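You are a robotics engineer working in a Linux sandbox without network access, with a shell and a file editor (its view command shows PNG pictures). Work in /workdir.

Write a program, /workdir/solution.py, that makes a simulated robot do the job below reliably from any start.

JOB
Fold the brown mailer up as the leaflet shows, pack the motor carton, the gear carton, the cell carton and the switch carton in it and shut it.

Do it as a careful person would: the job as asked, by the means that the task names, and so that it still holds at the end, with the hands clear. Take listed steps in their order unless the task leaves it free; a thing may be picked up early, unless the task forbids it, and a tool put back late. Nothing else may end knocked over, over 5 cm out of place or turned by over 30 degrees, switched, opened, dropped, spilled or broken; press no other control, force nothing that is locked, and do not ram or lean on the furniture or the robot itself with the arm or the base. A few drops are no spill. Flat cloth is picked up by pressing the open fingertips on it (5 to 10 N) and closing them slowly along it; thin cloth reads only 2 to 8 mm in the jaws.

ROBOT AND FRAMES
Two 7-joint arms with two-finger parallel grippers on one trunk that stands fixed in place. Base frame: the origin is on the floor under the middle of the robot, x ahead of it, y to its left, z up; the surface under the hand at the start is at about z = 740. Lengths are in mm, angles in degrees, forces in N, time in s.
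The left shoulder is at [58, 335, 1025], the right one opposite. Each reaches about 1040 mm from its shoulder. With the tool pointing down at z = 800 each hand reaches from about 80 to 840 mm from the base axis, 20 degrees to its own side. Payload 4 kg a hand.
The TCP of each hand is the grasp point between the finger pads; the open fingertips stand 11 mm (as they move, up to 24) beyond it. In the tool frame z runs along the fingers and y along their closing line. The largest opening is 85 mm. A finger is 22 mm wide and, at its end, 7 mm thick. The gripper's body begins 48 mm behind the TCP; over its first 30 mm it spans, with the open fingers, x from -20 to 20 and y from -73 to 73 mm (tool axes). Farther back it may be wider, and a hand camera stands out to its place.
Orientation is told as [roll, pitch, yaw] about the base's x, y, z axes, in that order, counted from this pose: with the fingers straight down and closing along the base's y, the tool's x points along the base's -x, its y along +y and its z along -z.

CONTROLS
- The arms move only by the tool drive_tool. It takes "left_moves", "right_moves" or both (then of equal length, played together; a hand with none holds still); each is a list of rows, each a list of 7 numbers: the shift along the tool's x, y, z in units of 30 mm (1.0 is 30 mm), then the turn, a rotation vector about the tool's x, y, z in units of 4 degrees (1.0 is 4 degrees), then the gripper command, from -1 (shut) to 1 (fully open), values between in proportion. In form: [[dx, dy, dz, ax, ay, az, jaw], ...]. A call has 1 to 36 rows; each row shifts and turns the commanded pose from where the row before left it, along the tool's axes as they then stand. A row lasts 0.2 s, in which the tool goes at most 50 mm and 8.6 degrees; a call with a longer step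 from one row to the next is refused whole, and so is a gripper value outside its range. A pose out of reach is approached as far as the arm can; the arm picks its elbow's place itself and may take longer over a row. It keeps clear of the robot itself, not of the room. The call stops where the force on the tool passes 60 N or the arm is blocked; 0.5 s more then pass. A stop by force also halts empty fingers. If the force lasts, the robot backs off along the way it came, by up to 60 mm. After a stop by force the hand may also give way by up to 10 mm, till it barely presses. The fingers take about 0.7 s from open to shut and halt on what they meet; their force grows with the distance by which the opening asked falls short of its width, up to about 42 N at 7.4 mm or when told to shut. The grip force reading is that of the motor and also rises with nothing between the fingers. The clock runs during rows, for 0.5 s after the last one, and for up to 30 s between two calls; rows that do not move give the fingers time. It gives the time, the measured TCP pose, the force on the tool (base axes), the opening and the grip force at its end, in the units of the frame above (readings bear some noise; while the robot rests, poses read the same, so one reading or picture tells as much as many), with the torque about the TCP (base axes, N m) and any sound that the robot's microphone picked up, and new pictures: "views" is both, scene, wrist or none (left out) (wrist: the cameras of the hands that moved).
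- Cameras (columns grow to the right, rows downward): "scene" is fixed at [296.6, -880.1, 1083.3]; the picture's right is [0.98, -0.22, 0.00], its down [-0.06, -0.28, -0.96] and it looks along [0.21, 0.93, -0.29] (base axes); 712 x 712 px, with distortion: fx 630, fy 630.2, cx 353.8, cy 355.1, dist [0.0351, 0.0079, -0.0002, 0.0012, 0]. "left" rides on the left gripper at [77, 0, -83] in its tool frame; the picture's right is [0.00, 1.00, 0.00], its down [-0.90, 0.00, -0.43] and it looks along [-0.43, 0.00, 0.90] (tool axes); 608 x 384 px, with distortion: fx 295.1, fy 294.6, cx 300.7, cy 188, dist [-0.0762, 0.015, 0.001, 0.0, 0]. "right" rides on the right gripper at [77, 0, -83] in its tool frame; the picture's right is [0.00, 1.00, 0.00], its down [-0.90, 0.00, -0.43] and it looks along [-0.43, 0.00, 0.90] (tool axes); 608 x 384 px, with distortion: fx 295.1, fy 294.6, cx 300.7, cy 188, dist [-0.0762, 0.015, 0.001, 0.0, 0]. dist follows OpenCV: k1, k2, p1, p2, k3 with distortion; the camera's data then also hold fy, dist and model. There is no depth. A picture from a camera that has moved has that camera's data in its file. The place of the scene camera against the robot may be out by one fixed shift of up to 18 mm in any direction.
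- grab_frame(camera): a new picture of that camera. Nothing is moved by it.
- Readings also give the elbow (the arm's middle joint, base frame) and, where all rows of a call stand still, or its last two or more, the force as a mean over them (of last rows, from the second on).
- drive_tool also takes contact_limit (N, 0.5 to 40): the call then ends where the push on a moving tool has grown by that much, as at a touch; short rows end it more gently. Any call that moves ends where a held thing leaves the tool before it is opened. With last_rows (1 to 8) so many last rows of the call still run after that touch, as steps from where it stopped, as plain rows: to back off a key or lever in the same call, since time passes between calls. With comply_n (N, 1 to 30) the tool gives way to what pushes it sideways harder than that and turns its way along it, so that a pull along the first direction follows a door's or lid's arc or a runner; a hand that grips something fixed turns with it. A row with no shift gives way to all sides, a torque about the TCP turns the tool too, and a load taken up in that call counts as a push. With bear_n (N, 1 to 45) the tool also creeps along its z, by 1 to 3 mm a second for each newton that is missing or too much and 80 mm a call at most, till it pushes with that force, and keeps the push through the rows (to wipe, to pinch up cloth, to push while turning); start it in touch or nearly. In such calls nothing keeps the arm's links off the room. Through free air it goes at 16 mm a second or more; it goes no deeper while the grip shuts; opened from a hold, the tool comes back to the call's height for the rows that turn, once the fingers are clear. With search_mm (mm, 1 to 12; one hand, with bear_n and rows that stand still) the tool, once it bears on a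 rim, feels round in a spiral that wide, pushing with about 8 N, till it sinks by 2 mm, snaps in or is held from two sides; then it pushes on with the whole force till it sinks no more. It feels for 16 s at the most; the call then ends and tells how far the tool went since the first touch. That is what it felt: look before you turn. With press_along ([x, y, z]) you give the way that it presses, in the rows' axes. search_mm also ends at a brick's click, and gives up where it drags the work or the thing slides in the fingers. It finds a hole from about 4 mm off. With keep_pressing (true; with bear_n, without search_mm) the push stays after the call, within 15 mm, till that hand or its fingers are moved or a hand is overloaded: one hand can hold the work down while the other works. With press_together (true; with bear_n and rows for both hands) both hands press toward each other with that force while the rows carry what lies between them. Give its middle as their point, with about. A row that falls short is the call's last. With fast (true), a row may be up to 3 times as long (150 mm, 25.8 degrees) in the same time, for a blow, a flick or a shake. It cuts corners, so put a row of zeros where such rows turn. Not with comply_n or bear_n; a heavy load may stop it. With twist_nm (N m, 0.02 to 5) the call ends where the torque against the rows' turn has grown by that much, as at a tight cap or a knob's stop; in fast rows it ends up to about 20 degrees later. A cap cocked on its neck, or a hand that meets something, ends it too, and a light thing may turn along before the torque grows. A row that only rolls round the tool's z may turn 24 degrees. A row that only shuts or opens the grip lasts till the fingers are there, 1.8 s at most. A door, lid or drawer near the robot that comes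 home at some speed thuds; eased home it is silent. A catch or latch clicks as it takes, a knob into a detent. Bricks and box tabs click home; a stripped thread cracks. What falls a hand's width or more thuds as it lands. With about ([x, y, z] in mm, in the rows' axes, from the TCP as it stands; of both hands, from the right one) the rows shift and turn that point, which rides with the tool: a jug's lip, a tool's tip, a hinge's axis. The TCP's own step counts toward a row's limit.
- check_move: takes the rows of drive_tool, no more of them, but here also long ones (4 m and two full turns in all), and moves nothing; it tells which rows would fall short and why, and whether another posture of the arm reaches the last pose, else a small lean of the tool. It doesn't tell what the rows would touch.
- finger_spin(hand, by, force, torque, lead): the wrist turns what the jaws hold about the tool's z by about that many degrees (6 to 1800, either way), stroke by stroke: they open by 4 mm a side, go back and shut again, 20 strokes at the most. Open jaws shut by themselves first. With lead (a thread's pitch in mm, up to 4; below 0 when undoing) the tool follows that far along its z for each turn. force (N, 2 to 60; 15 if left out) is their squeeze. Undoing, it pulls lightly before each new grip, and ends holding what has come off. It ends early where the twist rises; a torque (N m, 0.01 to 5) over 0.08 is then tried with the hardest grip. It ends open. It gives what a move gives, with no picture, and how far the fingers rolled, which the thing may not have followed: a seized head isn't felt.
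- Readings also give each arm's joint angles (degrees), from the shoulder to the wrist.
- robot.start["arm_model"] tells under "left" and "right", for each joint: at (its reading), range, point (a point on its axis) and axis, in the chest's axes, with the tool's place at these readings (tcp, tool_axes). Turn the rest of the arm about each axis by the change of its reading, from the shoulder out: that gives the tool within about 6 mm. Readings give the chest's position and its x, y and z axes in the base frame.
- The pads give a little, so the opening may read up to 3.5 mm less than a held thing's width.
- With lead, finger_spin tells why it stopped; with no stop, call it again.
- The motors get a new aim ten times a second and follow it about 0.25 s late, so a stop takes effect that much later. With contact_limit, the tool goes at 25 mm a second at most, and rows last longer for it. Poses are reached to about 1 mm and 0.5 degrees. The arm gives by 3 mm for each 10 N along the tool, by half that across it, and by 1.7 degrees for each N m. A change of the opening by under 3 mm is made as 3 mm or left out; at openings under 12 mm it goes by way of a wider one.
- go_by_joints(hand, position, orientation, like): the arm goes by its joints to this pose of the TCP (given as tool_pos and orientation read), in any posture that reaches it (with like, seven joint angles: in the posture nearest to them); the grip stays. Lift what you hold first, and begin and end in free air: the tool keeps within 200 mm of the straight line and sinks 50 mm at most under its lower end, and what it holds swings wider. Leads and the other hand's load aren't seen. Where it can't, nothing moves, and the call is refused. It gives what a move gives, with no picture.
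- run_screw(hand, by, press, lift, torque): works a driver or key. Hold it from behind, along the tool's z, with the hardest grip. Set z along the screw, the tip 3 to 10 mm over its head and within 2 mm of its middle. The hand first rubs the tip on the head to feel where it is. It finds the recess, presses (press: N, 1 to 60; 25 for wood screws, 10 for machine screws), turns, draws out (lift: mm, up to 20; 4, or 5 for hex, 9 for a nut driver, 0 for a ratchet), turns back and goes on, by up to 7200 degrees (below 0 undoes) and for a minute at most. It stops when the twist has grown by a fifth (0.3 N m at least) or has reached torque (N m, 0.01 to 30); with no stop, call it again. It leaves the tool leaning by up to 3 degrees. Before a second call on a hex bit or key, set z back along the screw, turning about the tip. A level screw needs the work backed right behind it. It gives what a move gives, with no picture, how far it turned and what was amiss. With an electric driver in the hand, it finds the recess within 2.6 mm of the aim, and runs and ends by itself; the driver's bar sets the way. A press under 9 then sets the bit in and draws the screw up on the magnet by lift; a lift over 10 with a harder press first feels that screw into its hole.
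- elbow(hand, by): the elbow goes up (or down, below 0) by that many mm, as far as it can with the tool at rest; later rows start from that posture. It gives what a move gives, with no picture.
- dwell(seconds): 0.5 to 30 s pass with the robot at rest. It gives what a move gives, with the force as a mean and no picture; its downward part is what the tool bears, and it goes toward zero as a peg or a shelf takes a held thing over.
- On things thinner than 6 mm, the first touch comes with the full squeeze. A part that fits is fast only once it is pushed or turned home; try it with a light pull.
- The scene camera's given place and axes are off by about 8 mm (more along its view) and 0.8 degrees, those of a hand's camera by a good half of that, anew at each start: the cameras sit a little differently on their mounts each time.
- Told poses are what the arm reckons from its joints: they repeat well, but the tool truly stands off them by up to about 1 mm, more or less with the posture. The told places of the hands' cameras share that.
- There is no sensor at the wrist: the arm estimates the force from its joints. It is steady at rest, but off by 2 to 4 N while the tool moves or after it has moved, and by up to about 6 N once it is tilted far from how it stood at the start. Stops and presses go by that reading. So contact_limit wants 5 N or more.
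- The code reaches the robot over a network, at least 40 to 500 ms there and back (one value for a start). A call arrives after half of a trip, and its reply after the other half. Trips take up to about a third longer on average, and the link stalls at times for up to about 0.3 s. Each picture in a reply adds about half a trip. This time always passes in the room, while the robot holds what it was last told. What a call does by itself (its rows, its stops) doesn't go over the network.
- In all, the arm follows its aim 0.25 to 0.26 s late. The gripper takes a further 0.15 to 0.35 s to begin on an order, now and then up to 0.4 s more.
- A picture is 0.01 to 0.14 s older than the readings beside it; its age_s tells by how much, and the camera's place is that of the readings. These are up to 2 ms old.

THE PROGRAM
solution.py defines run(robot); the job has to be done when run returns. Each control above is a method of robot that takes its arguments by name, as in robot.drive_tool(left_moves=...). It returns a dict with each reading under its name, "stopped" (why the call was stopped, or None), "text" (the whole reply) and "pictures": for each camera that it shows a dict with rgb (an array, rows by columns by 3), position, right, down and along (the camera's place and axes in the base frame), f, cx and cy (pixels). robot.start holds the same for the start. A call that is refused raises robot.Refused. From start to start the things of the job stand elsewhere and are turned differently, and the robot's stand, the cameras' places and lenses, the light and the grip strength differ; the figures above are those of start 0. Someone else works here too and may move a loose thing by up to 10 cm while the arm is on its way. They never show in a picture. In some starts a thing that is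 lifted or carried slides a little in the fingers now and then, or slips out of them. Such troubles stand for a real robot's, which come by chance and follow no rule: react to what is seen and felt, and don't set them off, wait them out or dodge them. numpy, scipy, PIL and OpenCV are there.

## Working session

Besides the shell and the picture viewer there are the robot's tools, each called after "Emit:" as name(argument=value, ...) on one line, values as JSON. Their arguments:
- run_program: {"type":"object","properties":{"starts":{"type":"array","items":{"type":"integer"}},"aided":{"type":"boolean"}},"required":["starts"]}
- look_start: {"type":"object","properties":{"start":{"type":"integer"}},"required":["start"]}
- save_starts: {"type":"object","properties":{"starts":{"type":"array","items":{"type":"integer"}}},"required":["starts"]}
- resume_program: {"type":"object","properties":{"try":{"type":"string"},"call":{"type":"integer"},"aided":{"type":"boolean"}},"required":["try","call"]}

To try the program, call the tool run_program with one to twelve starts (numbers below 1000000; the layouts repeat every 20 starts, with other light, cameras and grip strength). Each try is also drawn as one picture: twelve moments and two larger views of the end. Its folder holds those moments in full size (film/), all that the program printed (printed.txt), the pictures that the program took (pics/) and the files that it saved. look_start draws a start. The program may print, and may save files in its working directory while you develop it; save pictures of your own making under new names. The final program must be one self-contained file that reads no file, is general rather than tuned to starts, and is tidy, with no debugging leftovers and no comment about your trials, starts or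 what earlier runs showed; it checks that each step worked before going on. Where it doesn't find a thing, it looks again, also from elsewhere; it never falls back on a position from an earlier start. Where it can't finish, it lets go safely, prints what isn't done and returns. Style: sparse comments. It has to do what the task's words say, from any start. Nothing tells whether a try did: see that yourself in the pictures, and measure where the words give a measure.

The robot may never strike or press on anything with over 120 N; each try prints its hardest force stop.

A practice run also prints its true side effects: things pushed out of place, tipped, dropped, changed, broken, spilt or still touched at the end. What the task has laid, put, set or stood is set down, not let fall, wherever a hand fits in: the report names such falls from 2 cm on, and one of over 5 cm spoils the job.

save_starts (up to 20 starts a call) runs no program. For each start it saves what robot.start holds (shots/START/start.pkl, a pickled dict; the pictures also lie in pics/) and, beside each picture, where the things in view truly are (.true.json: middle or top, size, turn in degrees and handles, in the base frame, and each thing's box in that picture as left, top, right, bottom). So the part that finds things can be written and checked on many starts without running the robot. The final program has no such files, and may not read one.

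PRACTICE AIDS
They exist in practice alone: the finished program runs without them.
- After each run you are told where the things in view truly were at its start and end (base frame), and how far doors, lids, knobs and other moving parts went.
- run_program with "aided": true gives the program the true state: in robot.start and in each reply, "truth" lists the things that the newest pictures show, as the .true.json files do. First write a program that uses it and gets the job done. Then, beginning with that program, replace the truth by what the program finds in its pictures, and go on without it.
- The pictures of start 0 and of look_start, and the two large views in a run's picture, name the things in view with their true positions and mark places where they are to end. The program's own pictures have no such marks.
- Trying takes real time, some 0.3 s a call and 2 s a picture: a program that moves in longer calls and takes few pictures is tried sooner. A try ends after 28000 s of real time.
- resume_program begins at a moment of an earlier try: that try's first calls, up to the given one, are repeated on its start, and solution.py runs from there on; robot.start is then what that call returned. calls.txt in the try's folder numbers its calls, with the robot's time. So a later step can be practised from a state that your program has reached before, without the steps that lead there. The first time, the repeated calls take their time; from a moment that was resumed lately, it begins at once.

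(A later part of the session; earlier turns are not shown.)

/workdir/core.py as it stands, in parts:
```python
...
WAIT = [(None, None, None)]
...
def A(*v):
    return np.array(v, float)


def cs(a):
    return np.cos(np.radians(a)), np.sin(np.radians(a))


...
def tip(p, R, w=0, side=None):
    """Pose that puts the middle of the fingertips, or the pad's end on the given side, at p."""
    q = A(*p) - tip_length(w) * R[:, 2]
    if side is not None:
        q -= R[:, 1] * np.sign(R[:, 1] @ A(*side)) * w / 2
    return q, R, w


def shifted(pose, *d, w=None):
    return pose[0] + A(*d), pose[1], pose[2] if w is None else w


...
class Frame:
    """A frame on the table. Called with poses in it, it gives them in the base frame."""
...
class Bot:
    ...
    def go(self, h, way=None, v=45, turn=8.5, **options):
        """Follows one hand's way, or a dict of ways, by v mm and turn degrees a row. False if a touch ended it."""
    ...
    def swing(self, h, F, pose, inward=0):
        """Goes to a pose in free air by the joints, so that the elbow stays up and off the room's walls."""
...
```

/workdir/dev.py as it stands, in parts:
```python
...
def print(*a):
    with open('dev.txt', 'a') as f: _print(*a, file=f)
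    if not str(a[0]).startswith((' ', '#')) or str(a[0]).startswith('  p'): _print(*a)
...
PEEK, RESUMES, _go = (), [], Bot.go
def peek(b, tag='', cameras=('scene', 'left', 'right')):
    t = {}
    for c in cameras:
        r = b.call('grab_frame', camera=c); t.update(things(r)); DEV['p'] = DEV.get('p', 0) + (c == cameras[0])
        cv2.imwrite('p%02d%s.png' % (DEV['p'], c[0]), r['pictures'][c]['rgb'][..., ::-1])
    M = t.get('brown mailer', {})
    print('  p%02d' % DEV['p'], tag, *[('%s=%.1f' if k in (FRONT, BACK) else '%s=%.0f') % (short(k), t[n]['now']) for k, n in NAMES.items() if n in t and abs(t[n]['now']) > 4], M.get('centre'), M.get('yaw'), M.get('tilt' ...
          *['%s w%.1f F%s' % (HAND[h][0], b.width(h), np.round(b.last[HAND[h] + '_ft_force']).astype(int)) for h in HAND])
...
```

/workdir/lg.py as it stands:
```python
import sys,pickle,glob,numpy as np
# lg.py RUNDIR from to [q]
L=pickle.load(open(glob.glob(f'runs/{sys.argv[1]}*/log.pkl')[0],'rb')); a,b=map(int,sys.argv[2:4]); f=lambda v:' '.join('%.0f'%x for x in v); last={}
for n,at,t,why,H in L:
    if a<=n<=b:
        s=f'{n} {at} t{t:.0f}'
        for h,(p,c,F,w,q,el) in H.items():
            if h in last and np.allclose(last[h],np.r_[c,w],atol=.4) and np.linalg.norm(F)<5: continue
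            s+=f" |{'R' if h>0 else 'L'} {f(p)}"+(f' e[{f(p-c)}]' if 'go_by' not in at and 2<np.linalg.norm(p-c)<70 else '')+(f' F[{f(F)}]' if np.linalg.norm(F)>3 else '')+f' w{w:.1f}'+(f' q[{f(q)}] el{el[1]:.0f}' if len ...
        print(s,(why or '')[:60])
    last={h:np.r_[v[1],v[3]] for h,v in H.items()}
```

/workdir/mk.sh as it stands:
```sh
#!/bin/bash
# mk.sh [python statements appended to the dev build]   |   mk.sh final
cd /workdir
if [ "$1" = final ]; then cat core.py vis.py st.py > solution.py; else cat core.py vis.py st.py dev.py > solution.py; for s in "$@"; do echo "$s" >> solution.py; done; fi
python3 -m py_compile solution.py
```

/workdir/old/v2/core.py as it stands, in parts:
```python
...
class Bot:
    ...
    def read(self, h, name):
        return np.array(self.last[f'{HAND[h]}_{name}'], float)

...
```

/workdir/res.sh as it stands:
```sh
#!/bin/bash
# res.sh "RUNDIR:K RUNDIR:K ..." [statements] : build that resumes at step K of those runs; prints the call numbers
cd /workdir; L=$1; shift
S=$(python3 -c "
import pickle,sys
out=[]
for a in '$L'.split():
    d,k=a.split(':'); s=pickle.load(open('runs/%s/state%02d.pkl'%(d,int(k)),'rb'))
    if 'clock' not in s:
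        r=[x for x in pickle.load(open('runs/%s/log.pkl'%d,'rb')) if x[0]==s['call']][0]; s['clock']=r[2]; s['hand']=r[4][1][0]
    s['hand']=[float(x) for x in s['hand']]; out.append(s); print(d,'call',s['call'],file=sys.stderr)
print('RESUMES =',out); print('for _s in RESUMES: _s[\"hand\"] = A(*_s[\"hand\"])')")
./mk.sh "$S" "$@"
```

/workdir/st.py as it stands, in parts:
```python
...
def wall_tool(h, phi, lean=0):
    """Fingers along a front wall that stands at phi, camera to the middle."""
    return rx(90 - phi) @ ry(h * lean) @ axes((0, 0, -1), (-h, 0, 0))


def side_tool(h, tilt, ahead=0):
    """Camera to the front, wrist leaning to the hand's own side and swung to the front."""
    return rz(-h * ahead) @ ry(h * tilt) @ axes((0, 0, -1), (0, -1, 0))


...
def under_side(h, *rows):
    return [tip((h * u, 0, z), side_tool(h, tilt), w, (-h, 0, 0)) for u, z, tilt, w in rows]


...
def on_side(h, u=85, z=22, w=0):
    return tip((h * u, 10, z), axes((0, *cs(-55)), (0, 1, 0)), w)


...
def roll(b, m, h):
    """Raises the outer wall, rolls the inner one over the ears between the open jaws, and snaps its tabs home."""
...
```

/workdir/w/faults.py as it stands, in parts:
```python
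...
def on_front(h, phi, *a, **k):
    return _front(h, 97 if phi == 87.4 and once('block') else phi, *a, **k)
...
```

```bash
cd /workdir; ls runs/053_start86 runs/053_start86/film; cat runs/053_start86/dev.txt; cat mont.py; python3 lg.py 052_start84 88 108; python3 lg.py 052_start85 90 106; cat w/faults.py
```

```text
runs/053_start86:
calls.txt
dev.txt
film
film.png
p01l.png
p01r.png
p01s.png
pics
printed.txt
solution.py

runs/053_start86/film:
00_0s.png
01_30s.png
02_53s.png
03_71s.png
04_90s.png
05_110s.png
06_123s.png
07_164s.png
08_195s.png
09_237s.png
10_281s.png
11_302s.png
  p01 clamped fw=80.0 bw=87.6 lbe=90 lfe=90 low=39 [486.0, 26.0, 742.0] -78.0  r w65.6 F[ 1 -1  1] l w2.8 F[ 0 -1  0]
import sys,glob,os
from PIL import Image,ImageDraw
# usage: mont.py run cols [crop l,t,r,b|-] [scale] names...
run=sorted(glob.glob(f'runs/{sys.argv[1]}*'))[-1]; cols=int(sys.argv[2]); crop=sys.argv[3]; sc=float(sys.argv[4]); ims=[]
for n in sys.argv[5:]:
    for f in sorted(glob.glob(f'{run}/{n}.png')):
        im=Image.open(f).convert('RGB')
        if crop!='-' and im.size[1]!=384: im=im.crop(tuple(map(int,crop.split(','))))
        s=sc if im.size[1]!=384 or crop=='-' else 1
        im=im.resize((int(im.size[0]*s),int(im.size[1]*s)),Image.LANCZOS); ImageDraw.Draw(im).text((3,3),os.path.basename(f)[:-4],fill=(255,255,0)); ims.append(im)
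w=max(i.size[0] for i in ims);h=max(i.size[1] for i in ims)
W=Image.new('RGB',(w*min(cols,len(ims)),h*((len(ims)+cols-1)//cols)))
for k,i in enumerate(ims): W.paste(i,((k%cols)*w,(k//cols)*h))
W.save('w/m.png'); print(run,len(ims),W.size)
90 look:539 t259 |R 464 -244 1061 w0.0 |L 464 376 1060 w0.0 
91 hold_front:591 t263 
92 hold_front:592 t265 |L 406 138 838 w59.9 
93 hold_front:593 t267 |L 418 129 792 e[1 -0 3] F[1 -2 4] w2.8 
94 slide:599 t270 |L 423 68 795 e[1 1 4] F[3 2 7] w3.9 
95 square:754 t273 |L 423 68 795 e[1 1 4] F[3 2 8] w3.9 
96 square:755 t274 |R 508 -42 873 w66.1 |L 423 68 795 e[1 1 5] F[2 1 8] w3.9 
97 square:756 t276 |R 522 -71 823 w66.1 |L 423 68 795 e[1 1 4] F[1 1 10] w3.9 
98 square:756 t278 |R 500 -69 810 e[1 -0 -14] F[-2 -1 12] w68.3 |L 422 69 794 e[0 2 3] F[1 2 6] w4.5 
99 square:757 t279 |R 499 -68 804 e[-1 1 -5] F[-3 -1 13] w70.0 |L 422 68 794 e[0 2 3] F[0 2 5] w4.5 
100 square:759 t282 |R 499 -68 798 e[0 1 -6] F[-5 -2 18] w71.7 |L 381 134 899 w50.1 
101 square:761 t291 |R 500 -67 790 e[1 1 -14] F[-3 -1 15] w73.6 
102 square:762 t293 |R 500 -67 790 e[1 1 -14] F[-3 -1 15] w73.6 |L 463 101 783 w33.9 
103 square:763 t295 |R 500 -68 790 e[1 1 -14] F[-3 -1 14] w73.6 |L 463 99 783 F[-1 4 2] w3.1 
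104 square:764 t296 |R 492 -97 838 w67.5 stopped in row 3 (right hand): the held thing left the tool;
105 square:764 t298 |R 482 -133 903 w66.9 |L 464 98 782 F[2 1 2] w2.8 
106 roll:778 t308 
107 roll:779 t310 |R 525 -172 794 w0.0 
108 roll:780 t313 |R 509 -101 812 w50.4 
90 look:539 t257 |R 464 -355 1060 w0.0 |L 464 265 1060 w0.0 
91 hold_front:591 t264 
92 hold_front:592 t266 |L 405 25 837 w59.7 
93 hold_front:593 t268 |L 418 16 791 w2.9 
94 slide:599 t270 |L 413 4 793 w2.9 
95 square:754 t273 
96 square:755 t274 |R 508 -103 874 w66.1 
97 square:756 t275 |R 523 -132 824 w66.1 
98 square:756 t278 |R 501 -130 813 e[1 0 -10] F[0 -4 13] w66.7 
99 square:757 t279 |R 501 -130 812 F[0 -5 19] w67.6 
100 square:759 t282 |R 501 -129 812 F[-1 -4 20] w67.9 |L 381 73 897 w50.5 
101 square:761 t289 |R 501 -129 811 F[-1 -3 19] w67.6 
102 square:762 t290 |R 501 -129 811 F[-1 -3 19] w67.6 |L 462 40 782 F[0 -3 0] w34.5 
103 square:763 t293 |R 501 -129 811 F[-1 -3 19] w67.6 |L 462 39 783 e[-0 2 1] w3.2 
104 square:764 t294 |R 494 -153 848 w66.1 stopped in row 3 (right hand): the held thing left the tool;
105 square:764 t295 |L 463 37 783 F[1 -3 -2] w2.9 
106 roll:778 t306 
XY = {0: (524.0, -4.0), 1: (527.0, -27.0), 2: (507.0, 44.0), 3: (568.0, -26.0), 4: (422.0, 76.0), 5: (549.0, 6.0), 6: (524.0, 138.0), 7: (430.0, 14.0), 8: (525.0, -145.0), 9: (423.0, 130.0), 10: (491.0, -98.0), 11: (434.0, 18.0), 12: (503.0, 5.0), 13: (342.0, 44.0), 14: (558.0, -33.0), 15: (491.0, 114.0), 16: (476.0, 5.0), 17: (387.0, 61.0), 18: (530.0, -79.0), 19: (356.0, -63.0)}

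import inspect
FAULTS = {0: 'carry', 1: 'arc', 2: 'moved1', 3: 'lifted', 4: 'block', 5: 'overbox', 6: 'beside', 7: 'moved5', 8: 'wings', 10: 'carry'}
STOPS = dict(carry=2, arc=2, moved1=2, lifted=4, block=5, moved5=6)
_go2, _step2, _front, _see2, _survey2 = Bot.go, step, on_front, Mailer.see, survey
def once(name):
    if DEV.get('fault') == name:
        DEV['fault'] = None; print('FAULT', name, DEV['calls']); return True
def survey(b):
    global STOP_AFTER
    m, c = _survey2(b)
    DEV['fault'] = FAULTS.get(min(XY, key=lambda n: np.linalg.norm(m.F.o[:2] - XY[n]))); STOP_AFTER = STOPS.get(DEV['fault'])
    return m, c
def slip(b, h, w=40):
    _go2(b, h, b.by(h, 0, 0, 0, w=w) + WAIT * 6 + b.by(h, 0, 0, 0, w=0) + WAIT * 3)
def _fgo(b, h, way=None, **k):
    f = sys._getframe(1); name = f.f_code.co_name; DEV[name] = DEV.get(name, 0) + 1; n = DEV[name]
    if name == 'crease_walls' and n == 1 and once('carry'):
        _go2(b, h, way[:4], **k); slip(b, h, 85); way = way[4:]
    r = _go2(b, h, way, **k)
    if name == 'crease_walls' and n == 2 and once('arc'): slip(b, h, 85)
    if name == 'crease_side' and n == 1 and once('lifted'): slip(b, 1, 85)
    if name == 'carry' and n == 4 and once('overbox'): slip(b, h, 60)
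    if name == 'carry' and n == 7 and once('beside'): slip(b, h, 60)
    return r
Bot.go = _fgo
def on_front(h, phi, *a, **k):
    return _front(h, 97 if phi == 87.4 and once('block') else phi, *a, **k)
def _fsee(m, views):
    ok = _see2(m, views)
    if sys._getframe(1).f_code.co_name == 'lift_front' and DEV.get('fault') == 'moved1':
        sys._getframe(1).f_locals['F'].o += (25, 35, 0); m.F = sys._getframe(1).f_locals['F']; once('moved1')
    return ok
Mailer.see = _fsee
def step(b, m, what, *a):
    if DEV.get('k') == 4 and once('moved5'): m.F = Frame(m.F.o[0] + 30, m.F.o[1] + 40, m.F.yaw + 8)
    if DEV.get('k') == 10 and once('wings'): m.F = Frame(m.F.o[0], m.F.o[1] + 18, m.F.yaw)
    _step2(b, m, what, *a)
```

```bash
cd /workdir; python3 lg.py 052_start86 112 160 | grep -v "side_views\|park\|look"; python3 - <<'E'
import glob,re
for d in sorted(glob.glob('runs/04[67]*')+glob.glob('runs/052*')):
    L=open(d+'/dev.txt').read().split('\n')
    for i,l in enumerate(L):
        if l.startswith('#4'): print(d[5:],L[i-1][L[i-1].find('fw='):])
E
```

```text
112 roll:785 t332 |R 502 -57 778 e[1 2 3] F[-0 1 6] w18.8 
113 roll:788 t334 |R 503 -57 778 e[1 2 3] F[-0 1 5] w18.8 
114 roll:788 t338 |R 503 -57 777 e[1 1 4] F[-1 2 10] w17.2 
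115 roll:788 t342 |R 502 -58 771 w16.4 stopped in row 13 (right hand): the held thing left the tool
116 roll:788 t343 stopped in row 1 (right hand): the held thing left the tool;
117 roll:788 t345 |R 501 -57 772 w22.0 stopped in row 1 (right hand): the held thing left the tool;
118 roll:788 t346 |L 463 106 782 w2.8 stopped in row 1 (right hand): the held thing left the tool;
119 roll:788 t347 |R 502 -58 774 e[-0 -0 2] F[-0 -1 3] w14.4 |L 463 106 782 w3.2 
120 roll:788 t348 |R 502 -58 772 e[-0 1 -4] w16.4 stopped in row 2 (right hand): the held thing left the tool;
121 roll:788 t352 |R 502 -58 776 F[-1 3 3] w18.4 |L 463 106 782 w3.2 
122 roll:788 t356 |R 502 -58 773 F[-1 -0 3] w16.8 
123 roll:790 t357 |R 501 -59 844 w40.4 
124 roll:792 t359 |R 501 -58 845 w0.0 
125 roll:793 t360 |R 502 -58 832 w0.0 
126 roll:793 t361 |R 502 -57 827 e[1 1 -4] F[-7 -1 17] w0.0 
127 roll:794 t363 |R 491 -152 932 e[0 0 -10] w0.0 
128 leave_side:740 t365 |L 398 167 912 w28.1 
129 lock_first:802 t378 
130 lock_first:802 t390 |R 464 -234 1059 w0.0 
135 hold_front:591 t405 
136 hold_front:592 t406 |L 391 77 838 w60.0 
137 hold_front:593 t408 |L 406 70 792 e[2 -1 2] F[2 -0 3] w2.8 
138 slide:599 t410 |L 415 73 793 e[1 -0 2] F[0 0 4] w2.8 
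139 square:754 t413 |L 415 73 793 e[1 -0 2] F[0 0 6] w2.8 
140 square:755 t414 |R 509 -33 874 w66.0 |L 415 73 794 e[1 -0 2] F[2 0 6] w2.8 
141 square:756 t416 |R 523 -63 824 w66.0 |L 414 73 793 e[1 -0 2] F[1 0 6] w2.8 
142 square:756 t418 |R 502 -61 812 e[3 -0 -11] F[1 -3 13] w67.7 |L 414 73 793 e[1 -0 2] F[-0 1 6] w3.2 
143 square:757 t420 |R 503 -60 812 F[-0 -4 20] w67.2 |L 414 73 793 e[1 -0 2] F[1 1 6] w2.8 
144 square:759 t422 |R 503 -60 811 F[0 -4 19] w67.2 |L 381 142 897 w50.4 
145 square:761 t430 |R 503 -59 811 F[-0 -3 20] w67.2 
146 square:762 t432 |R 503 -59 811 F[-0 -3 20] w67.2 |L 463 110 782 w34.4 
147 square:763 t434 |R 503 -59 811 F[-0 -3 20] w67.2 |L 463 108 783 w3.2 
148 square:764 t435 |R 494 -88 855 e[8 37 -57] w64.8 stopped in row 3 (right hand): the held thing left the tool;
149 square:764 t437 |L 463 106 783 w2.8 
150 roll:778 t447 
151 roll:779 t449 |R 524 -164 793 w0.0 
152 roll:780 t453 |R 508 -92 811 w50.8 
153 roll:781 t459 |R 499 -49 777 w31.2 
154 roll:783 t462 |R 501 -57 781 e[-0 -2 -1] w13.6 
155 roll:785 t468 |R 502 -58 778 e[-0 1 3] F[-1 3 6] w18.8 
156 roll:788 t470 |R 502 -58 778 e[-0 1 3] F[-2 3 5] w18.8 
157 roll:788 t474 |R 502 -58 776 e[0 0 3] F[-1 3 7] w17.6 
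158 roll:788 t477 |R 501 -58 773 F[-1 2 7] w15.6 
159 roll:788 t482 |R 502 -58 777 F[-1 4 4] w18.8 
160 roll:788 t485 |R 502 -59 773 F[-0 3 5] w17.6 
046_start51 fw=60 bw=72 l=-3/-0 lbe=67/69 lfe=74 low=38 rbe=71/71 rfe=81 row=44
046_start52 fw=59 bw=71 l=-4/-0 lbe=64/68 lfe=73 low=44 rbe=70/70 rfe=80 row=47
046_start53 fw=63 bw=67 l=-1/-1 lbe=71/67 lfe=82 low=29 rbe=83/73 rfe=91 row=31
046_start55 fw=61 bw=71 l=-2/-0 lbe=78/69 lfe=81 low=37 rbe=72/70 rfe=76 row=36
046_start56 fw=60 bw=71 l=-3/-0 lbe=67/69 lfe=73 low=41 rbe=77/70 rfe=81 row=40
046_start57 fw=60 bw=71 l=-4/-0 lbe=65/69 lfe=76 low=41 rbe=71/70 rfe=80 row=42
046_start58 fw=59 bw=72 l=-4/-0 lbe=64/68 lfe=72 low=42 rbe=74/70 rfe=81 row=43
046_start59 fw=62 bw=69 l=-0/-0 lbe=75/67 lfe=80 low=32 rbe=73/69 rfe=83 row=33
046_start66 fw=59 bw=71 l=-5/-0 lbe=65/68 lfe=75 low=46 rbe=66/70 rfe=77 row=46
046_start67 fw=60 bw=72 l=-3/-0 lbe=70/71 lfe=75 low=42 rbe=73/71 rfe=79 row=40
047_start60 fw=59 bw=72 l=-5/-0 lbe=65/71 lfe=75 low=45 rbe=71/70 rfe=82 row=50
047_start61 fw=59 bw=72 l=-5/-0 lbe=63/69 lfe=72 low=43 rbe=69/70 rfe=81 row=50
047_start62 fw=58 bw=71 l=-5/0 lbe=65/70 lfe=77 low=45 rbe=64/68 rfe=75 row=48
047_start63 fw=58 bw=72 l=-4/-0 lbe=65/69 lfe=75 low=44 rbe=68/70 rfe=76 row=50
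047_start64 fw=59 bw=72 l=-6/-0 lbe=61/69 lfe=74 low=44 rbe=66/69 rfe=81 row=49
047_start65 fw=58 bw=71 l=-5/-0 lbe=63/68 lfe=74 low=44 rbe=67/69 rfe=76 row=49
047_start68 fw=58 bw=72 l=-5/0 lbe=62/69 lfe=73 low=44 rbe=65/69 rfe=76 row=49
047_start69 fw=59 bw=72 l=-5/-0 lbe=62/68 lfe=72 low=42 rbe=65/69 rfe=76/75 row=48
047_start73 fw=59 bw=73 l=-5/-0 lbe=62 lfe=72 low=43 rbe=67/71 rfe=77/76 row=50
047_start74 fw=58 bw=73 l=-5/-0 lbe=67/71 lfe=76 low=46 rbe=67/70 rfe=76 row=50
047_start79 fw=59 bw=72 l=-5/0 lbe=63/69 lfe=74 low=44 rbe=65/68 rfe=74 row=48
052_start83 fw=59 bw=72 l=-4/-0 lbe=69/72 lfe=83 low=45 rbe=65/69 rfe=72 row=48
052_start84 fw=59 bw=72 l=-5/-0 lbe=60/68 lfe=73 low=43 rbe=66/69 rfe=80 row=49
052_start85 fw=58 bw=72 l=-5/-0 lbe=62/68 lfe=75 low=44 rbe=67/69 rfe=77 row=49
052_start86 fw=59 bw=71 l=-5/-0 lbe=65/70 lfe=79 low=44 rbe=66/68 rfe=81 row=49
052_start88 fw=59 bw=72 l=-5/-0 lbe=60/68 lfe=73 low=43 rbe=66/69 rfe=80 row=49
```

```bash
cd /workdir; tail -8 runs/053_start86/solution.py | cut -c1-400; python3 lg.py 052_start85 106 122; cat runs/053_start86/printed.txt
```

```text
    except Enough: pass
    finally:
        _print('end t', DEV['b'].last['clock'], 'calls', DEV['calls'], 'clicks', DEV['b'].clicks); pickle.dump(DEV['log'], open('log.pkl', 'wb'))
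RESUMES = [{'k': 4, 'call': 90, 'clock': 261.9, 'hand': [463.9, -234.4, 1060.5], 'F': (486.6136295776712, 74.2734440268751, -90.11060510747342), 'angles': {('wall', 1): 71.44788005362469, ('wall', -1): 59.43970903802291, 'lid': -4.983423120329339, 'tuck': 0.0, ('wing', 1): 0.0, ('ear', 1, 1): 65.8965692447834, ('ear', -1, 1): 81.07078149544468, ('outer', 1): 48.511728318551654, ('top', 1): 0.0, ('
for _s in RESUMES: _s["hand"] = A(*_s["hand"])

def step(b, m, *a):
    peek(b, 'clamped'); raise Enough
106 roll:778 t306 
107 roll:779 t308 |R 524 -234 793 w0.0 
108 roll:780 t311 |R 509 -162 812 F[2 -2 2] w49.9 
109 roll:781 t317 |R 499 -118 777 F[1 0 3] w31.6 |L 463 37 783 F[1 -6 -1] w2.9 
110 roll:783 t320 |R 501 -126 782 F[2 -2 2] w15.1 stopped in row 8 (right hand): the held thing left the tool;
111 roll:783 t321 
112 roll:785 t327 |R 502 -128 777 e[0 2 2] F[1 3 7] w18.8 |L 463 37 783 F[2 -6 -1] w3.2 
113 roll:790 t329 |R 501 -128 846 w40.3 
114 roll:792 t330 |R 502 -127 847 w0.0 
115 roll:793 t331 |R 502 -128 832 w0.0 
116 roll:793 t332 |R 501 -127 825 e[-0 1 -7] F[-2 -1 16] w0.0 
117 roll:794 t334 |R 490 -223 932 e[-1 -1 -9] F[2 -1 2] w0.0 
118 leave_side:740 t336 |L 399 97 911 F[1 -3 -1] w28.1 
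119 lock_first:802 t350 
120 lock_first:802 t362 |R 464 -355 1060 w0.0 
121 look:539 t364 |R 494 -205 1041 w84.7 |L 493 115 1042 F[0 -0 -3] w84.7 
  p01 clamped fw=80.0 bw=87.6 lbe=90 lfe=90 low=39 [486.0, 26.0, 742.0] -78.0  r w65.6 F[ 1 -1  1] l w2.8 F[ 0 -1  0]
end t 301.0 calls 93 clicks 0
Traceback (most recent call last):
  File "solution.py", line 1236, in run
    _print('end t', DEV['b'].last['clock'], 'calls', DEV['calls'], 'clicks', DEV['b'].clicks); pickle.dump(DEV['log'], open('log.pkl', 'wb'))
                                                                                                           ~~~^^^^^^^
KeyError: 'log'
```

```bash
cd /workdir; sed -i "s/pickle.dump(DEV\['log'\]/pickle.dump(DEV.get('log')/" dev.py
cat > w/e1.py <<'E'
RESUMES[0].update(call=97, F=(484., 25., -78.))
def step(b, m, *a):
    h, F = 1, Frame(484, 25, -78)
    P = tip((92 * h, 20, 66), wall_tool(h, 90, 6), 66)
    b.pose[1] = F(P)[0]; b.pose[-1] = F(on_front(-1, 87.4))[0]
    peek(b, 'above')
    b.go(h, WAIT * 2 + F(*[shifted(P, u, v, 0) for u, v in ((-4 * h, -8), (-7 * h, -17), (-7 * h, -27), (-7 * h, -23))]) + WAIT, bear_n=14, press_along=(-P[1][2]).tolist(), keep_pressing=True)
    peek(b, '14N')
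    b.go(h, WAIT * 5, bear_n=20, press_along=(-P[1][2]).tolist(), keep_pressing=True)
    peek(b, '20N')
    raise Enough
E
./res.sh "052_start86:4" "$(cat w/e1.py)"
```

```text
052_start86 call 90
```

Emit:
resume_program(try="052_start86", call=97, aided=true)

```text
start 86: the program ran to its end; ended at 284 s after 11 calls; force stops 0; side effects: kit mailer front is still touched; kit mailer right front ear is still touched; kit mailer right back ear is still touched; kit mailer right dust is still touched; picture: runs/054_start86/film.png
truly, at the start (base frame, mm): brown mailer middle [524.0, 138.0, 741.0], turned -69.0 degrees; motor carton middle [551.0, 405.0, 755.0], turned -47.0 degrees; brown mailer inside top [528.0, 139.0, 743.0], turned -69.0 degrees; gear carton middle [529.0, -212.0, 754.0], turned -19.0 degrees; cell carton middle [501.0, -295.0, 753.0], turned -23.0 degrees; switch carton middle [611.0, 470.0, 753.0], turned -43.0 degrees; brown mailer left inner wall middle [460.0, 308.0, 741.0], turned to 0.0 degrees (shut 90.0, open 0.0); brown mailer right front ear middle [483.0, 6.0, 741.0], turned to -0.0 degrees (shut 90.0, open 0.0); brown mailer left wall top middle [471.0, 278.0, 741.0], turned to 0.0 degrees (shut 90.0, open 0.0); brown mailer left outer wall middle [483.0, 248.0, 741.0], turned to -0.0 degrees (shut 90.0, open 0.0); brown mailer left back ear middle [564.0, 270.0, 741.0], turned to 0.0 degrees (shut 90.0, open 0.0); brown mailer right inner wall middle [587.0, -32.0, 741.0], turned to 0.0 degrees (shut 90.0, open 0.0); white kit tray middle [515.0, -253.0, 745.0], turned -19.0 degrees; brown mailer right wall top middle [576.0, -2.0, 741.0], turned to 0.0 degrees (shut 90.0, open 0.0); brown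 mailer left front ear middle [406.0, 211.0, 741.0], turned to -0.0 degrees (shut 90.0, open 0.0); white kit tray middle [581.0, 437.0, 745.0], turned -43.0 degrees
truly, at the end (base frame, mm): brown mailer middle [485.0, 28.0, 741.0], turned -78.0 degrees; motor carton middle [551.0, 405.0, 755.0], turned -47.0 degrees; brown mailer inside top [489.0, 28.0, 743.0], turned -78.0 degrees; gear carton middle [529.0, -212.0, 754.0], turned -19.0 degrees; cell carton middle [501.0, -295.0, 753.0], turned -23.0 degrees; switch carton middle [611.0, 470.0, 753.0], turned -43.0 degrees; brown mailer left front ear middle [433.0, 107.0, 770.0], turned to 82.5 degrees (shut 90.0, open 0.0); brown mailer right front ear middle [471.0, -66.0, 770.0], turned to 81.5 degrees (shut 90.0, open 0.0); brown mailer right back ear middle [534.0, -50.0, 769.0], turned to 86.3 degrees (shut 90.0, open 0.0); brown mailer right outer wall middle [509.0, -81.0, 760.0], turned to 38.6 degrees (shut 90.0, open 0.0); brown mailer right wall top middle [514.0, -106.0, 780.0], turned to 1.1 degrees (shut 90.0, open 0.0); brown mailer front wall middle [428.0, 15.0, 770.0], turned to 87.0 degrees (shut 90.0, open 0.0); brown mailer right inner wall middle [519.0, -129.0, 801.0], turned to 1.2 degrees (shut 90.0, open 0.0); brown mailer right lid wing middle [573.0, -54.0, 854.0], turned to -3.9 degrees (shut 90.0, open 0.0); brown mailer left outer wall middle [461.0, 135.0, 761.0], turned to 42.5 degrees (shut 90.0, open 0.0); brown mailer left wall top middle [456.0, 158.0, 783.0], turned to 1.2 degrees (shut 90.0, open 0.0)
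truly, parts that move: brown mailer left inner wall turns from 90 (shut) to 0 (open) degrees: 0 at the start, 0 to 7.5 on the way, 1.2 at the end; brown mailer right front ear turns from 90 (shut) to 0 (open) degrees: -0 at the start, -0 to 145.2 on the way, 81.5 at the end; brown mailer left wall top turns from 90 (shut) to 0 (open) degrees: 0 at the start, 0 to 9.7 on the way, 1.2 at the end; brown mailer left outer wall turns from 90 (shut) to 0 (open) degrees: -0 at the start, -0 to 93.6 on the way, 42.5 at the end; brown mailer left back ear turns from 90 (shut) to 0 (open) degrees: 0 at the start, 0 to 134.5 on the way, 69.9 at the end; brown mailer right inner wall turns from 90 (shut) to 0 (open) degrees: 0 at the start, 0 to 6.7 on the way, 1.2 at the end; brown mailer right wall top turns from 90 (shut) to 0 (open) degrees: 0 at the start, 0 to 8.8 on the way, 1.1 at the end; brown mailer left front ear turns from 90 (shut) to 0 (open) degrees: -0 at the start, -0 to 145.5 on the way, 82.5 at the end
  p01 above fw=86.9 rbe=67 rfe=83 row=46 lfe=83 low=44 [486.0, 28.0, 742.0] -78.0  r w66.4 F[-1  1  0] l w2.8 F[1 2 6]
  p02 14N fw=87.9 rbe=87 rfe=87 row=38 lfe=84 low=43 [485.0, 28.0, 741.0] -78.0  r w68.4 F[-2 -1 13] l w2.8 F[2 1 5]
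  p03 20N fw=87.0 rbe=86 rfe=82 row=39 lfe=82 low=42 [485.0, 28.0, 741.0] -78.0  r w67.7 F[-2 -1 17] l w2.8 F[1 0 5]
end t 283.4 calls 108 clicks 0
```

```bash
cd /workdir; python3 lg.py 054 90 120; python3 mont.py 054 3 - 0.9 'p0[123]s' 'p0[123]r' 'p0[123]l'
```

```text
101 step:1245 t280 |R 501 -59 812 e[2 1 -12] F[-2 -1 13] w68.4 |L 414 74 794 e[1 0 3] F[2 1 5] w2.8 
105 step:1247 t283 |R 503 -58 809 e[2 1 -2] F[-2 -1 17] w67.7 
runs/054_start86 9 (1920, 1920)
```

View /workdir/w/m.png

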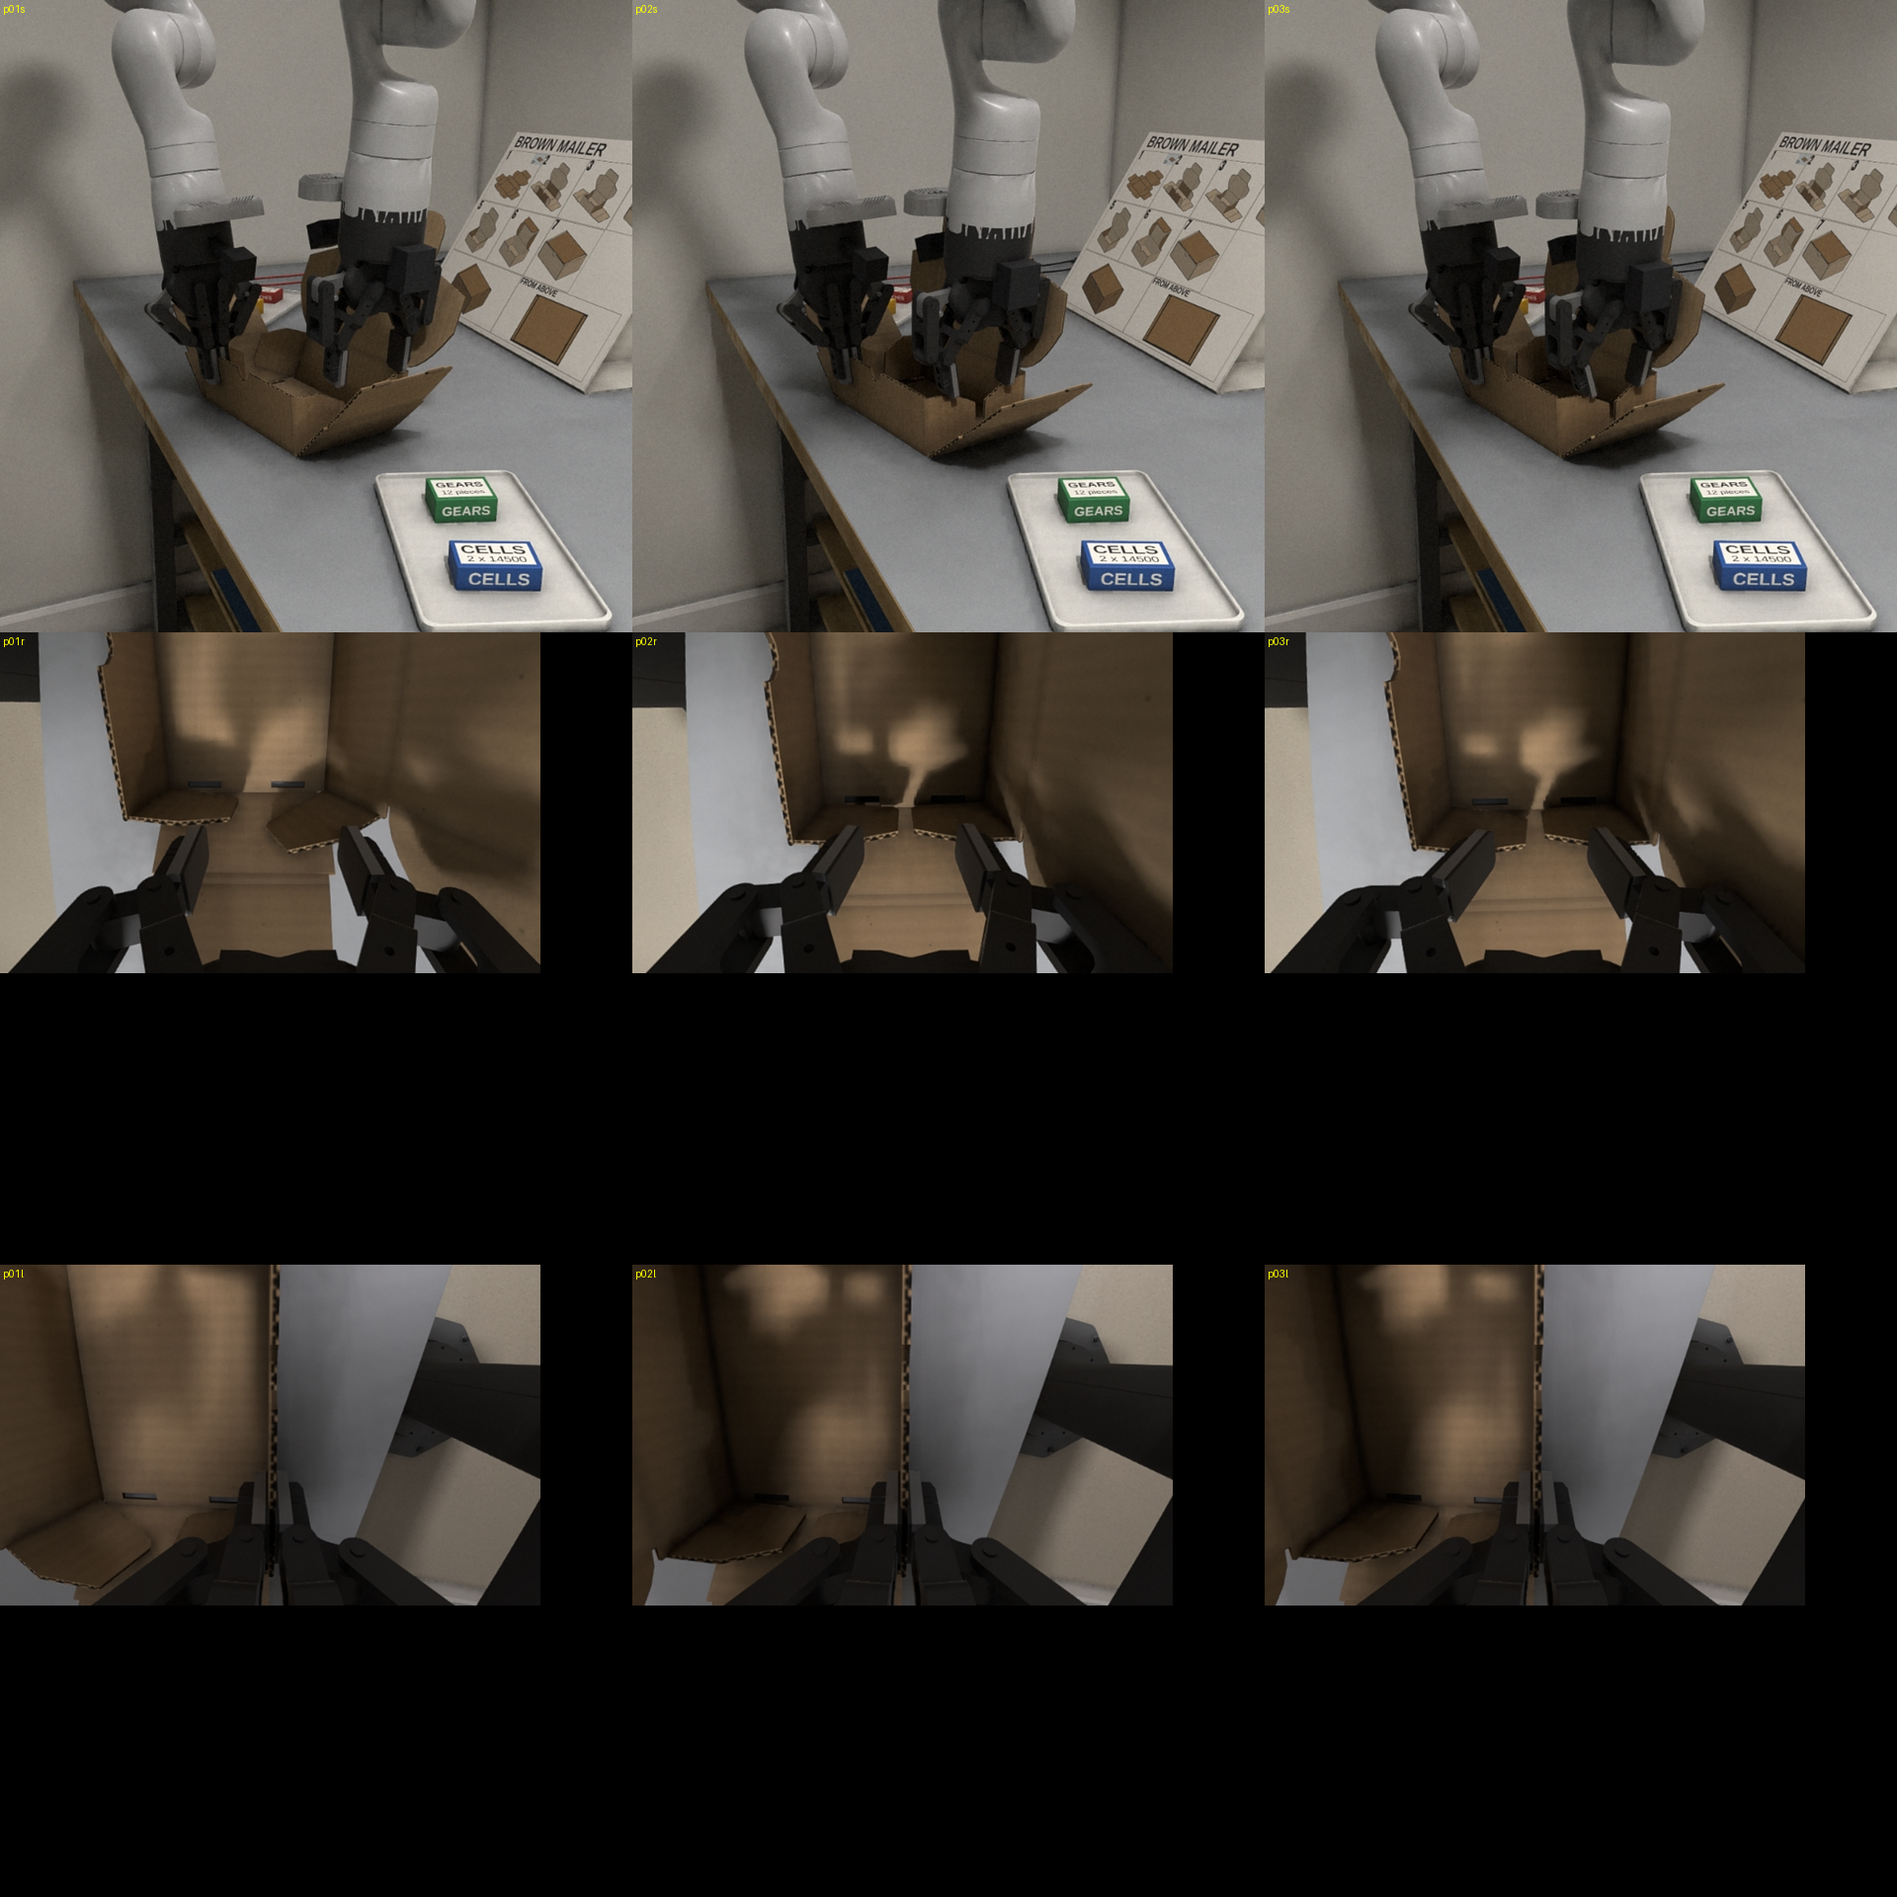

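```bash
cd /workdir
cat > w/e1.py <<'E'
RESUMES[0].update(call=149, F=(484., 25., -78.))
PEEK = ('roll',)
def step(b, m, *a):
    h, F = 1, Frame(484, 25, -78); m.F = F; m.angles['outer', 1] = 47
    b.pose[-1] = F(on_side(-1))[0]
    peek(b, 'clamped')
    roll(b, m, 1)
    raise Enough
E
./res.sh "052_start86:4" "$(cat w/e1.py)"
```

```text
052_start86 call 90
```

Emit:
resume_program(try="052_start86", call=149, aided=true)

```text
start 86: the program ran to its end; ended at 504 s after 59 calls; force stops 0; side effects: kit mailer left front ear is still touched; kit mailer left back ear is still touched; picture: runs/055_start86/film.png
truly, at the start (base frame, mm): brown mailer middle [524.0, 138.0, 741.0], turned -69.0 degrees; motor carton middle [551.0, 405.0, 755.0], turned -47.0 degrees; brown mailer inside top [528.0, 139.0, 743.0], turned -69.0 degrees; gear carton middle [529.0, -212.0, 754.0], turned -19.0 degrees; cell carton middle [501.0, -295.0, 753.0], turned -23.0 degrees; switch carton middle [611.0, 470.0, 753.0], turned -43.0 degrees; brown mailer left inner wall middle [460.0, 308.0, 741.0], turned to 0.0 degrees (shut 90.0, open 0.0); brown mailer right front ear middle [483.0, 6.0, 741.0], turned to -0.0 degrees (shut 90.0, open 0.0); brown mailer left wall top middle [471.0, 278.0, 741.0], turned to 0.0 degrees (shut 90.0, open 0.0); brown mailer left outer wall middle [483.0, 248.0, 741.0], turned to -0.0 degrees (shut 90.0, open 0.0); brown mailer left back ear middle [564.0, 270.0, 741.0], turned to 0.0 degrees (shut 90.0, open 0.0); brown mailer right inner wall middle [587.0, -32.0, 741.0], turned to 0.0 degrees (shut 90.0, open 0.0); white kit tray middle [515.0, -253.0, 745.0], turned -19.0 degrees; brown mailer right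 wall top middle [576.0, -2.0, 741.0], turned to 0.0 degrees (shut 90.0, open 0.0); brown mailer left front ear middle [406.0, 211.0, 741.0], turned to -0.0 degrees (shut 90.0, open 0.0); white kit tray middle [581.0, 437.0, 745.0], turned -43.0 degrees
truly, at the end (base frame, mm): brown mailer middle [486.0, 25.0, 742.0], turned -78.0 degrees; motor carton middle [551.0, 405.0, 755.0], turned -47.0 degrees; brown mailer inside top [490.0, 25.0, 743.0], turned -78.0 degrees; gear carton middle [529.0, -212.0, 754.0], turned -19.0 degrees; cell carton middle [501.0, -295.0, 753.0], turned -23.0 degrees; switch carton middle [611.0, 470.0, 753.0], turned -43.0 degrees; brown mailer left front ear middle [435.0, 101.0, 770.0], turned to 90.0 degrees (shut 90.0, open 0.0); brown mailer left outer wall middle [462.0, 133.0, 760.0], turned to 39.0 degrees (shut 90.0, open 0.0); brown mailer left back ear middle [498.0, 114.0, 769.0], turned to 90.0 degrees (shut 90.0, open 0.0); brown mailer left wall top middle [457.0, 158.0, 780.0], turned to 0.9 degrees (shut 90.0, open 0.0); brown mailer left inner wall middle [452.0, 181.0, 801.0], turned to 1.0 degrees (shut 90.0, open 0.0); brown mailer left lid wing middle [520.0, 133.0, 855.0], turned to 0.4 degrees (shut 90.0, open 0.0); brown mailer front wall middle [429.0, 12.0, 770.0], turned to 86.9 degrees (shut 90.0, open 0.0); brown mailer back wall middle [541.0, 37.0, 771.0], turned to 90.7 degrees (shut 90.0, open 0.0); brown mailer lid middle [541.0, 37.0, 855.0], turned to -2.0 degrees (shut 90.0, open 0.0); brown mailer right lid wing middle [563.0, -59.0, 856.0], turned to -1.4 degrees (shut 90.0, open 0.0)
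truly, parts that move: brown mailer left inner wall turns from 90 (shut) to 0 (open) degrees: 0 at the start, 0 to 1.1 on the way, 1 at the end; brown mailer right front ear turns from 90 (shut) to 0 (open) degrees: -0 at the start, -0 to 91 on the way, 84.1 at the end; brown mailer left wall top turns from 90 (shut) to 0 (open) degrees: 0 at the start, 0 to 1.1 on the way, 0.9 at the end; brown mailer left outer wall turns from 90 (shut) to 0 (open) degrees: -0 at the start, -0 to 39.2 on the way, 39 at the end; brown mailer left back ear turns from 90 (shut) to 0 (open) degrees: 0 at the start, 0 to 91 on the way, 90 at the end; brown mailer right inner wall turns from 90 (shut) to 0 (open) degrees: 0 at the start, 0 to 120.9 on the way, 81.3 at the end; brown mailer right wall top turns from 90 (shut) to 0 (open) degrees: 0 at the start, 0 to 65.8 on the way, 40 at the end; brown mailer left front ear turns from 90 (shut) to 0 (open) degrees: -0 at the start, -0 to 91.1 on the way, 90 at the end
  p01 clamped fw=87.1 bw=90.9 riw=57 lbe=90 lfe=90 low=39 [486.0, 25.0, 742.0] -78.0  r w64.8 F[-2  0  1] l w2.8 F[ 1 -1  1]
  p02 roll:779 fw=87.1 row=36 rwt=28 riw=57 lbe=90 lfe=90 low=39 [486.0, 25.0, 742.0] -78.0  r w0.0 F[-1 -2 -1] l w2.8 F[ 1 -1  1]
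  p03 roll:780 rbe=88 rfe=85 row=56 rwt=36 riw=60 lbe=90 lfe=90 low=39 [485.0, 25.0, 742.0] -78.0  r w50.8 F[ 1 -2  2] l w2.8 F[1 0 2]
  p04 roll:781 fw=87.0 rbe=90 rfe=89 row=89 rwt=52 riw=104 lbe=90 lfe=90 low=39 [485.0, 25.0, 742.0] -78.0  r w28.4 F[ 2 -1  1] l w2.8 F[ 2 -1  1]
  p05 roll:783 rbe=90 rfe=90 row=90 rwt=55 riw=118 lbe=91 lfe=91 low=39 [485.0, 25.0, 743.0] -78.0 1 r w14.4 F[ 1 -2 -2] l w3.2 F[0 0 1]
  p06 roll:785 rbe=90 rfe=90 row=90 rwt=65 riw=115 lbe=90 lfe=90 low=39 [486.0, 24.0, 742.0] -78.0  r w18.4 F[0 2 4] l w2.8 F[ 0 -2  0]
  p07 roll:788 rbe=90 rfe=90 row=90 rwt=66 riw=114 lbe=90 lfe=90 low=39 [486.0, 24.0, 742.0] -78.0  r w18.4 F[0 2 4] l w2.8 F[ 0 -2  0]
  p08 roll:788 rbe=90 rfe=90 row=90 rwt=66 riw=114 lbe=90 lfe=90 low=39 [486.0, 24.0, 741.0] -78.0  r w17.2 F[-2  1  9] l w3.2 F[ 0 -2  0]
  p09 roll:788 rbe=90 rfe=90 row=90 rwt=65 riw=115 lbe=90 lfe=90 low=39 [486.0, 25.0, 741.0] -78.0  r w15.2 F[0 0 6] l w2.8 F[1 1 2]
  p10 roll:788 rbe=90 rfe=90 row=90 rwt=65 riw=115 lbe=89 lfe=89 low=39 [487.0, 23.0, 744.0] -77.0 1 r w18.8 F[-1  2  4] l w3.2 F[ 1 -1  2]
  p11 roll:788 rbe=90 rfe=90 row=90 rwt=62 riw=118 lbe=90 lfe=89 low=39 [486.0, 24.0, 741.0] -77.0  r w17.2 F[-1  2  5] l w3.2 F[ 1 -2  3]
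  p12 roll:790 rbe=87 rfe=84 rwt=37 riw=72 lbe=90 lfe=90 low=39 [486.0, 24.0, 742.0] -78.0  r w40.0 F[-2  0  0] l w2.8 F[ 0 -1  2]
  p13 roll:792 rbe=87 rfe=84 rwt=37 riw=72 lbe=90 lfe=90 low=39 [486.0, 24.0, 742.0] -78.0  r w0.0 F[0 1 0] l w2.8 F[ 0 -1  2]
  p14 roll:794 fw=86.9 bw=90.7 lbe=90 lfe=90 low=39 [486.0, 25.0, 742.0] -78.0  r w0.0 F[-1  1  0] l w2.8 F[-1  0  2]
end t 503.2 calls 208 clicks 0
```

```bash
cd /workdir; cat > w/e1.py <<'E'
RESUMES[0].update(call=149, F=(484., 25., -78.))
def step(b, m, *a):
    h, F = 1, Frame(484, 25, -78); m.F = F; m.angles['outer', 1] = 47
    b.pose[-1] = F(on_side(-1))[0]
    def over(tilt, w, u=92, z=30):
        return tip((h * u, 0, z), side_tool(h, tilt), w, (h, 0, 0))
    def deep(z, tilt, w):
        return tip(A(h * 90, 0, z + 36) + 36 * side_tool(h, tilt)[:, 2], side_tool(h, tilt), w, (h, 0, 0))
    F, z = m.F, np.clip(122 * cs(m.angles['outer', h])[1] - 20, 18, 40)
    b.swing(h, F, under_side(h, (228, 150, 45, 0))[0], 6)
    b.go(h, F(*under_side(h, (228, z + 20, 46, 0), (212, z + 2, 46, 0), (186, z, 47, 0), (174, 38, 51, 0))))
    b.go(h, F(*under_side(h, (152, 57, 55, 0), (130, 72, 56, 22), (110, 80, 58, 42), (88, 82, 59, 50))) + WAIT, v=10)
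    b.go(h, F(over(58, 50), over(47, 50), over(38, 46), over(30, 42), over(22, 37), over(12, 33)) + WAIT * 5
         + F(over(2, 27), over(-2, 31, 91, 14)), v=10, turn=4)
    b.go(h, F(deep(15, 1, 23), deep(17, 2, 15)) + WAIT * 2, v=2)
    b.go(h, F(deep(16, -5, 15), deep(15, -8, 15), deep(14, -11, 15), deep(13, -14, 15), deep(12, -16, 15)), turn=0.8)
    b.go(h, WAIT * 10)
    peek(b, 'swept')
    for f in (15, 25, 35):
        b.go(-h, WAIT * 8, bear_n=f, press_along=(-b.pose[-h][1][2]).tolist(), keep_pressing=True)
        peek(b, 'down%d' % f)
    b.go(h, WAIT * 10)
    peek(b, 'waited')
    raise Enough
E
./res.sh "052_start86:4" "$(cat w/e1.py)"
```

```text
052_start86 call 90
```

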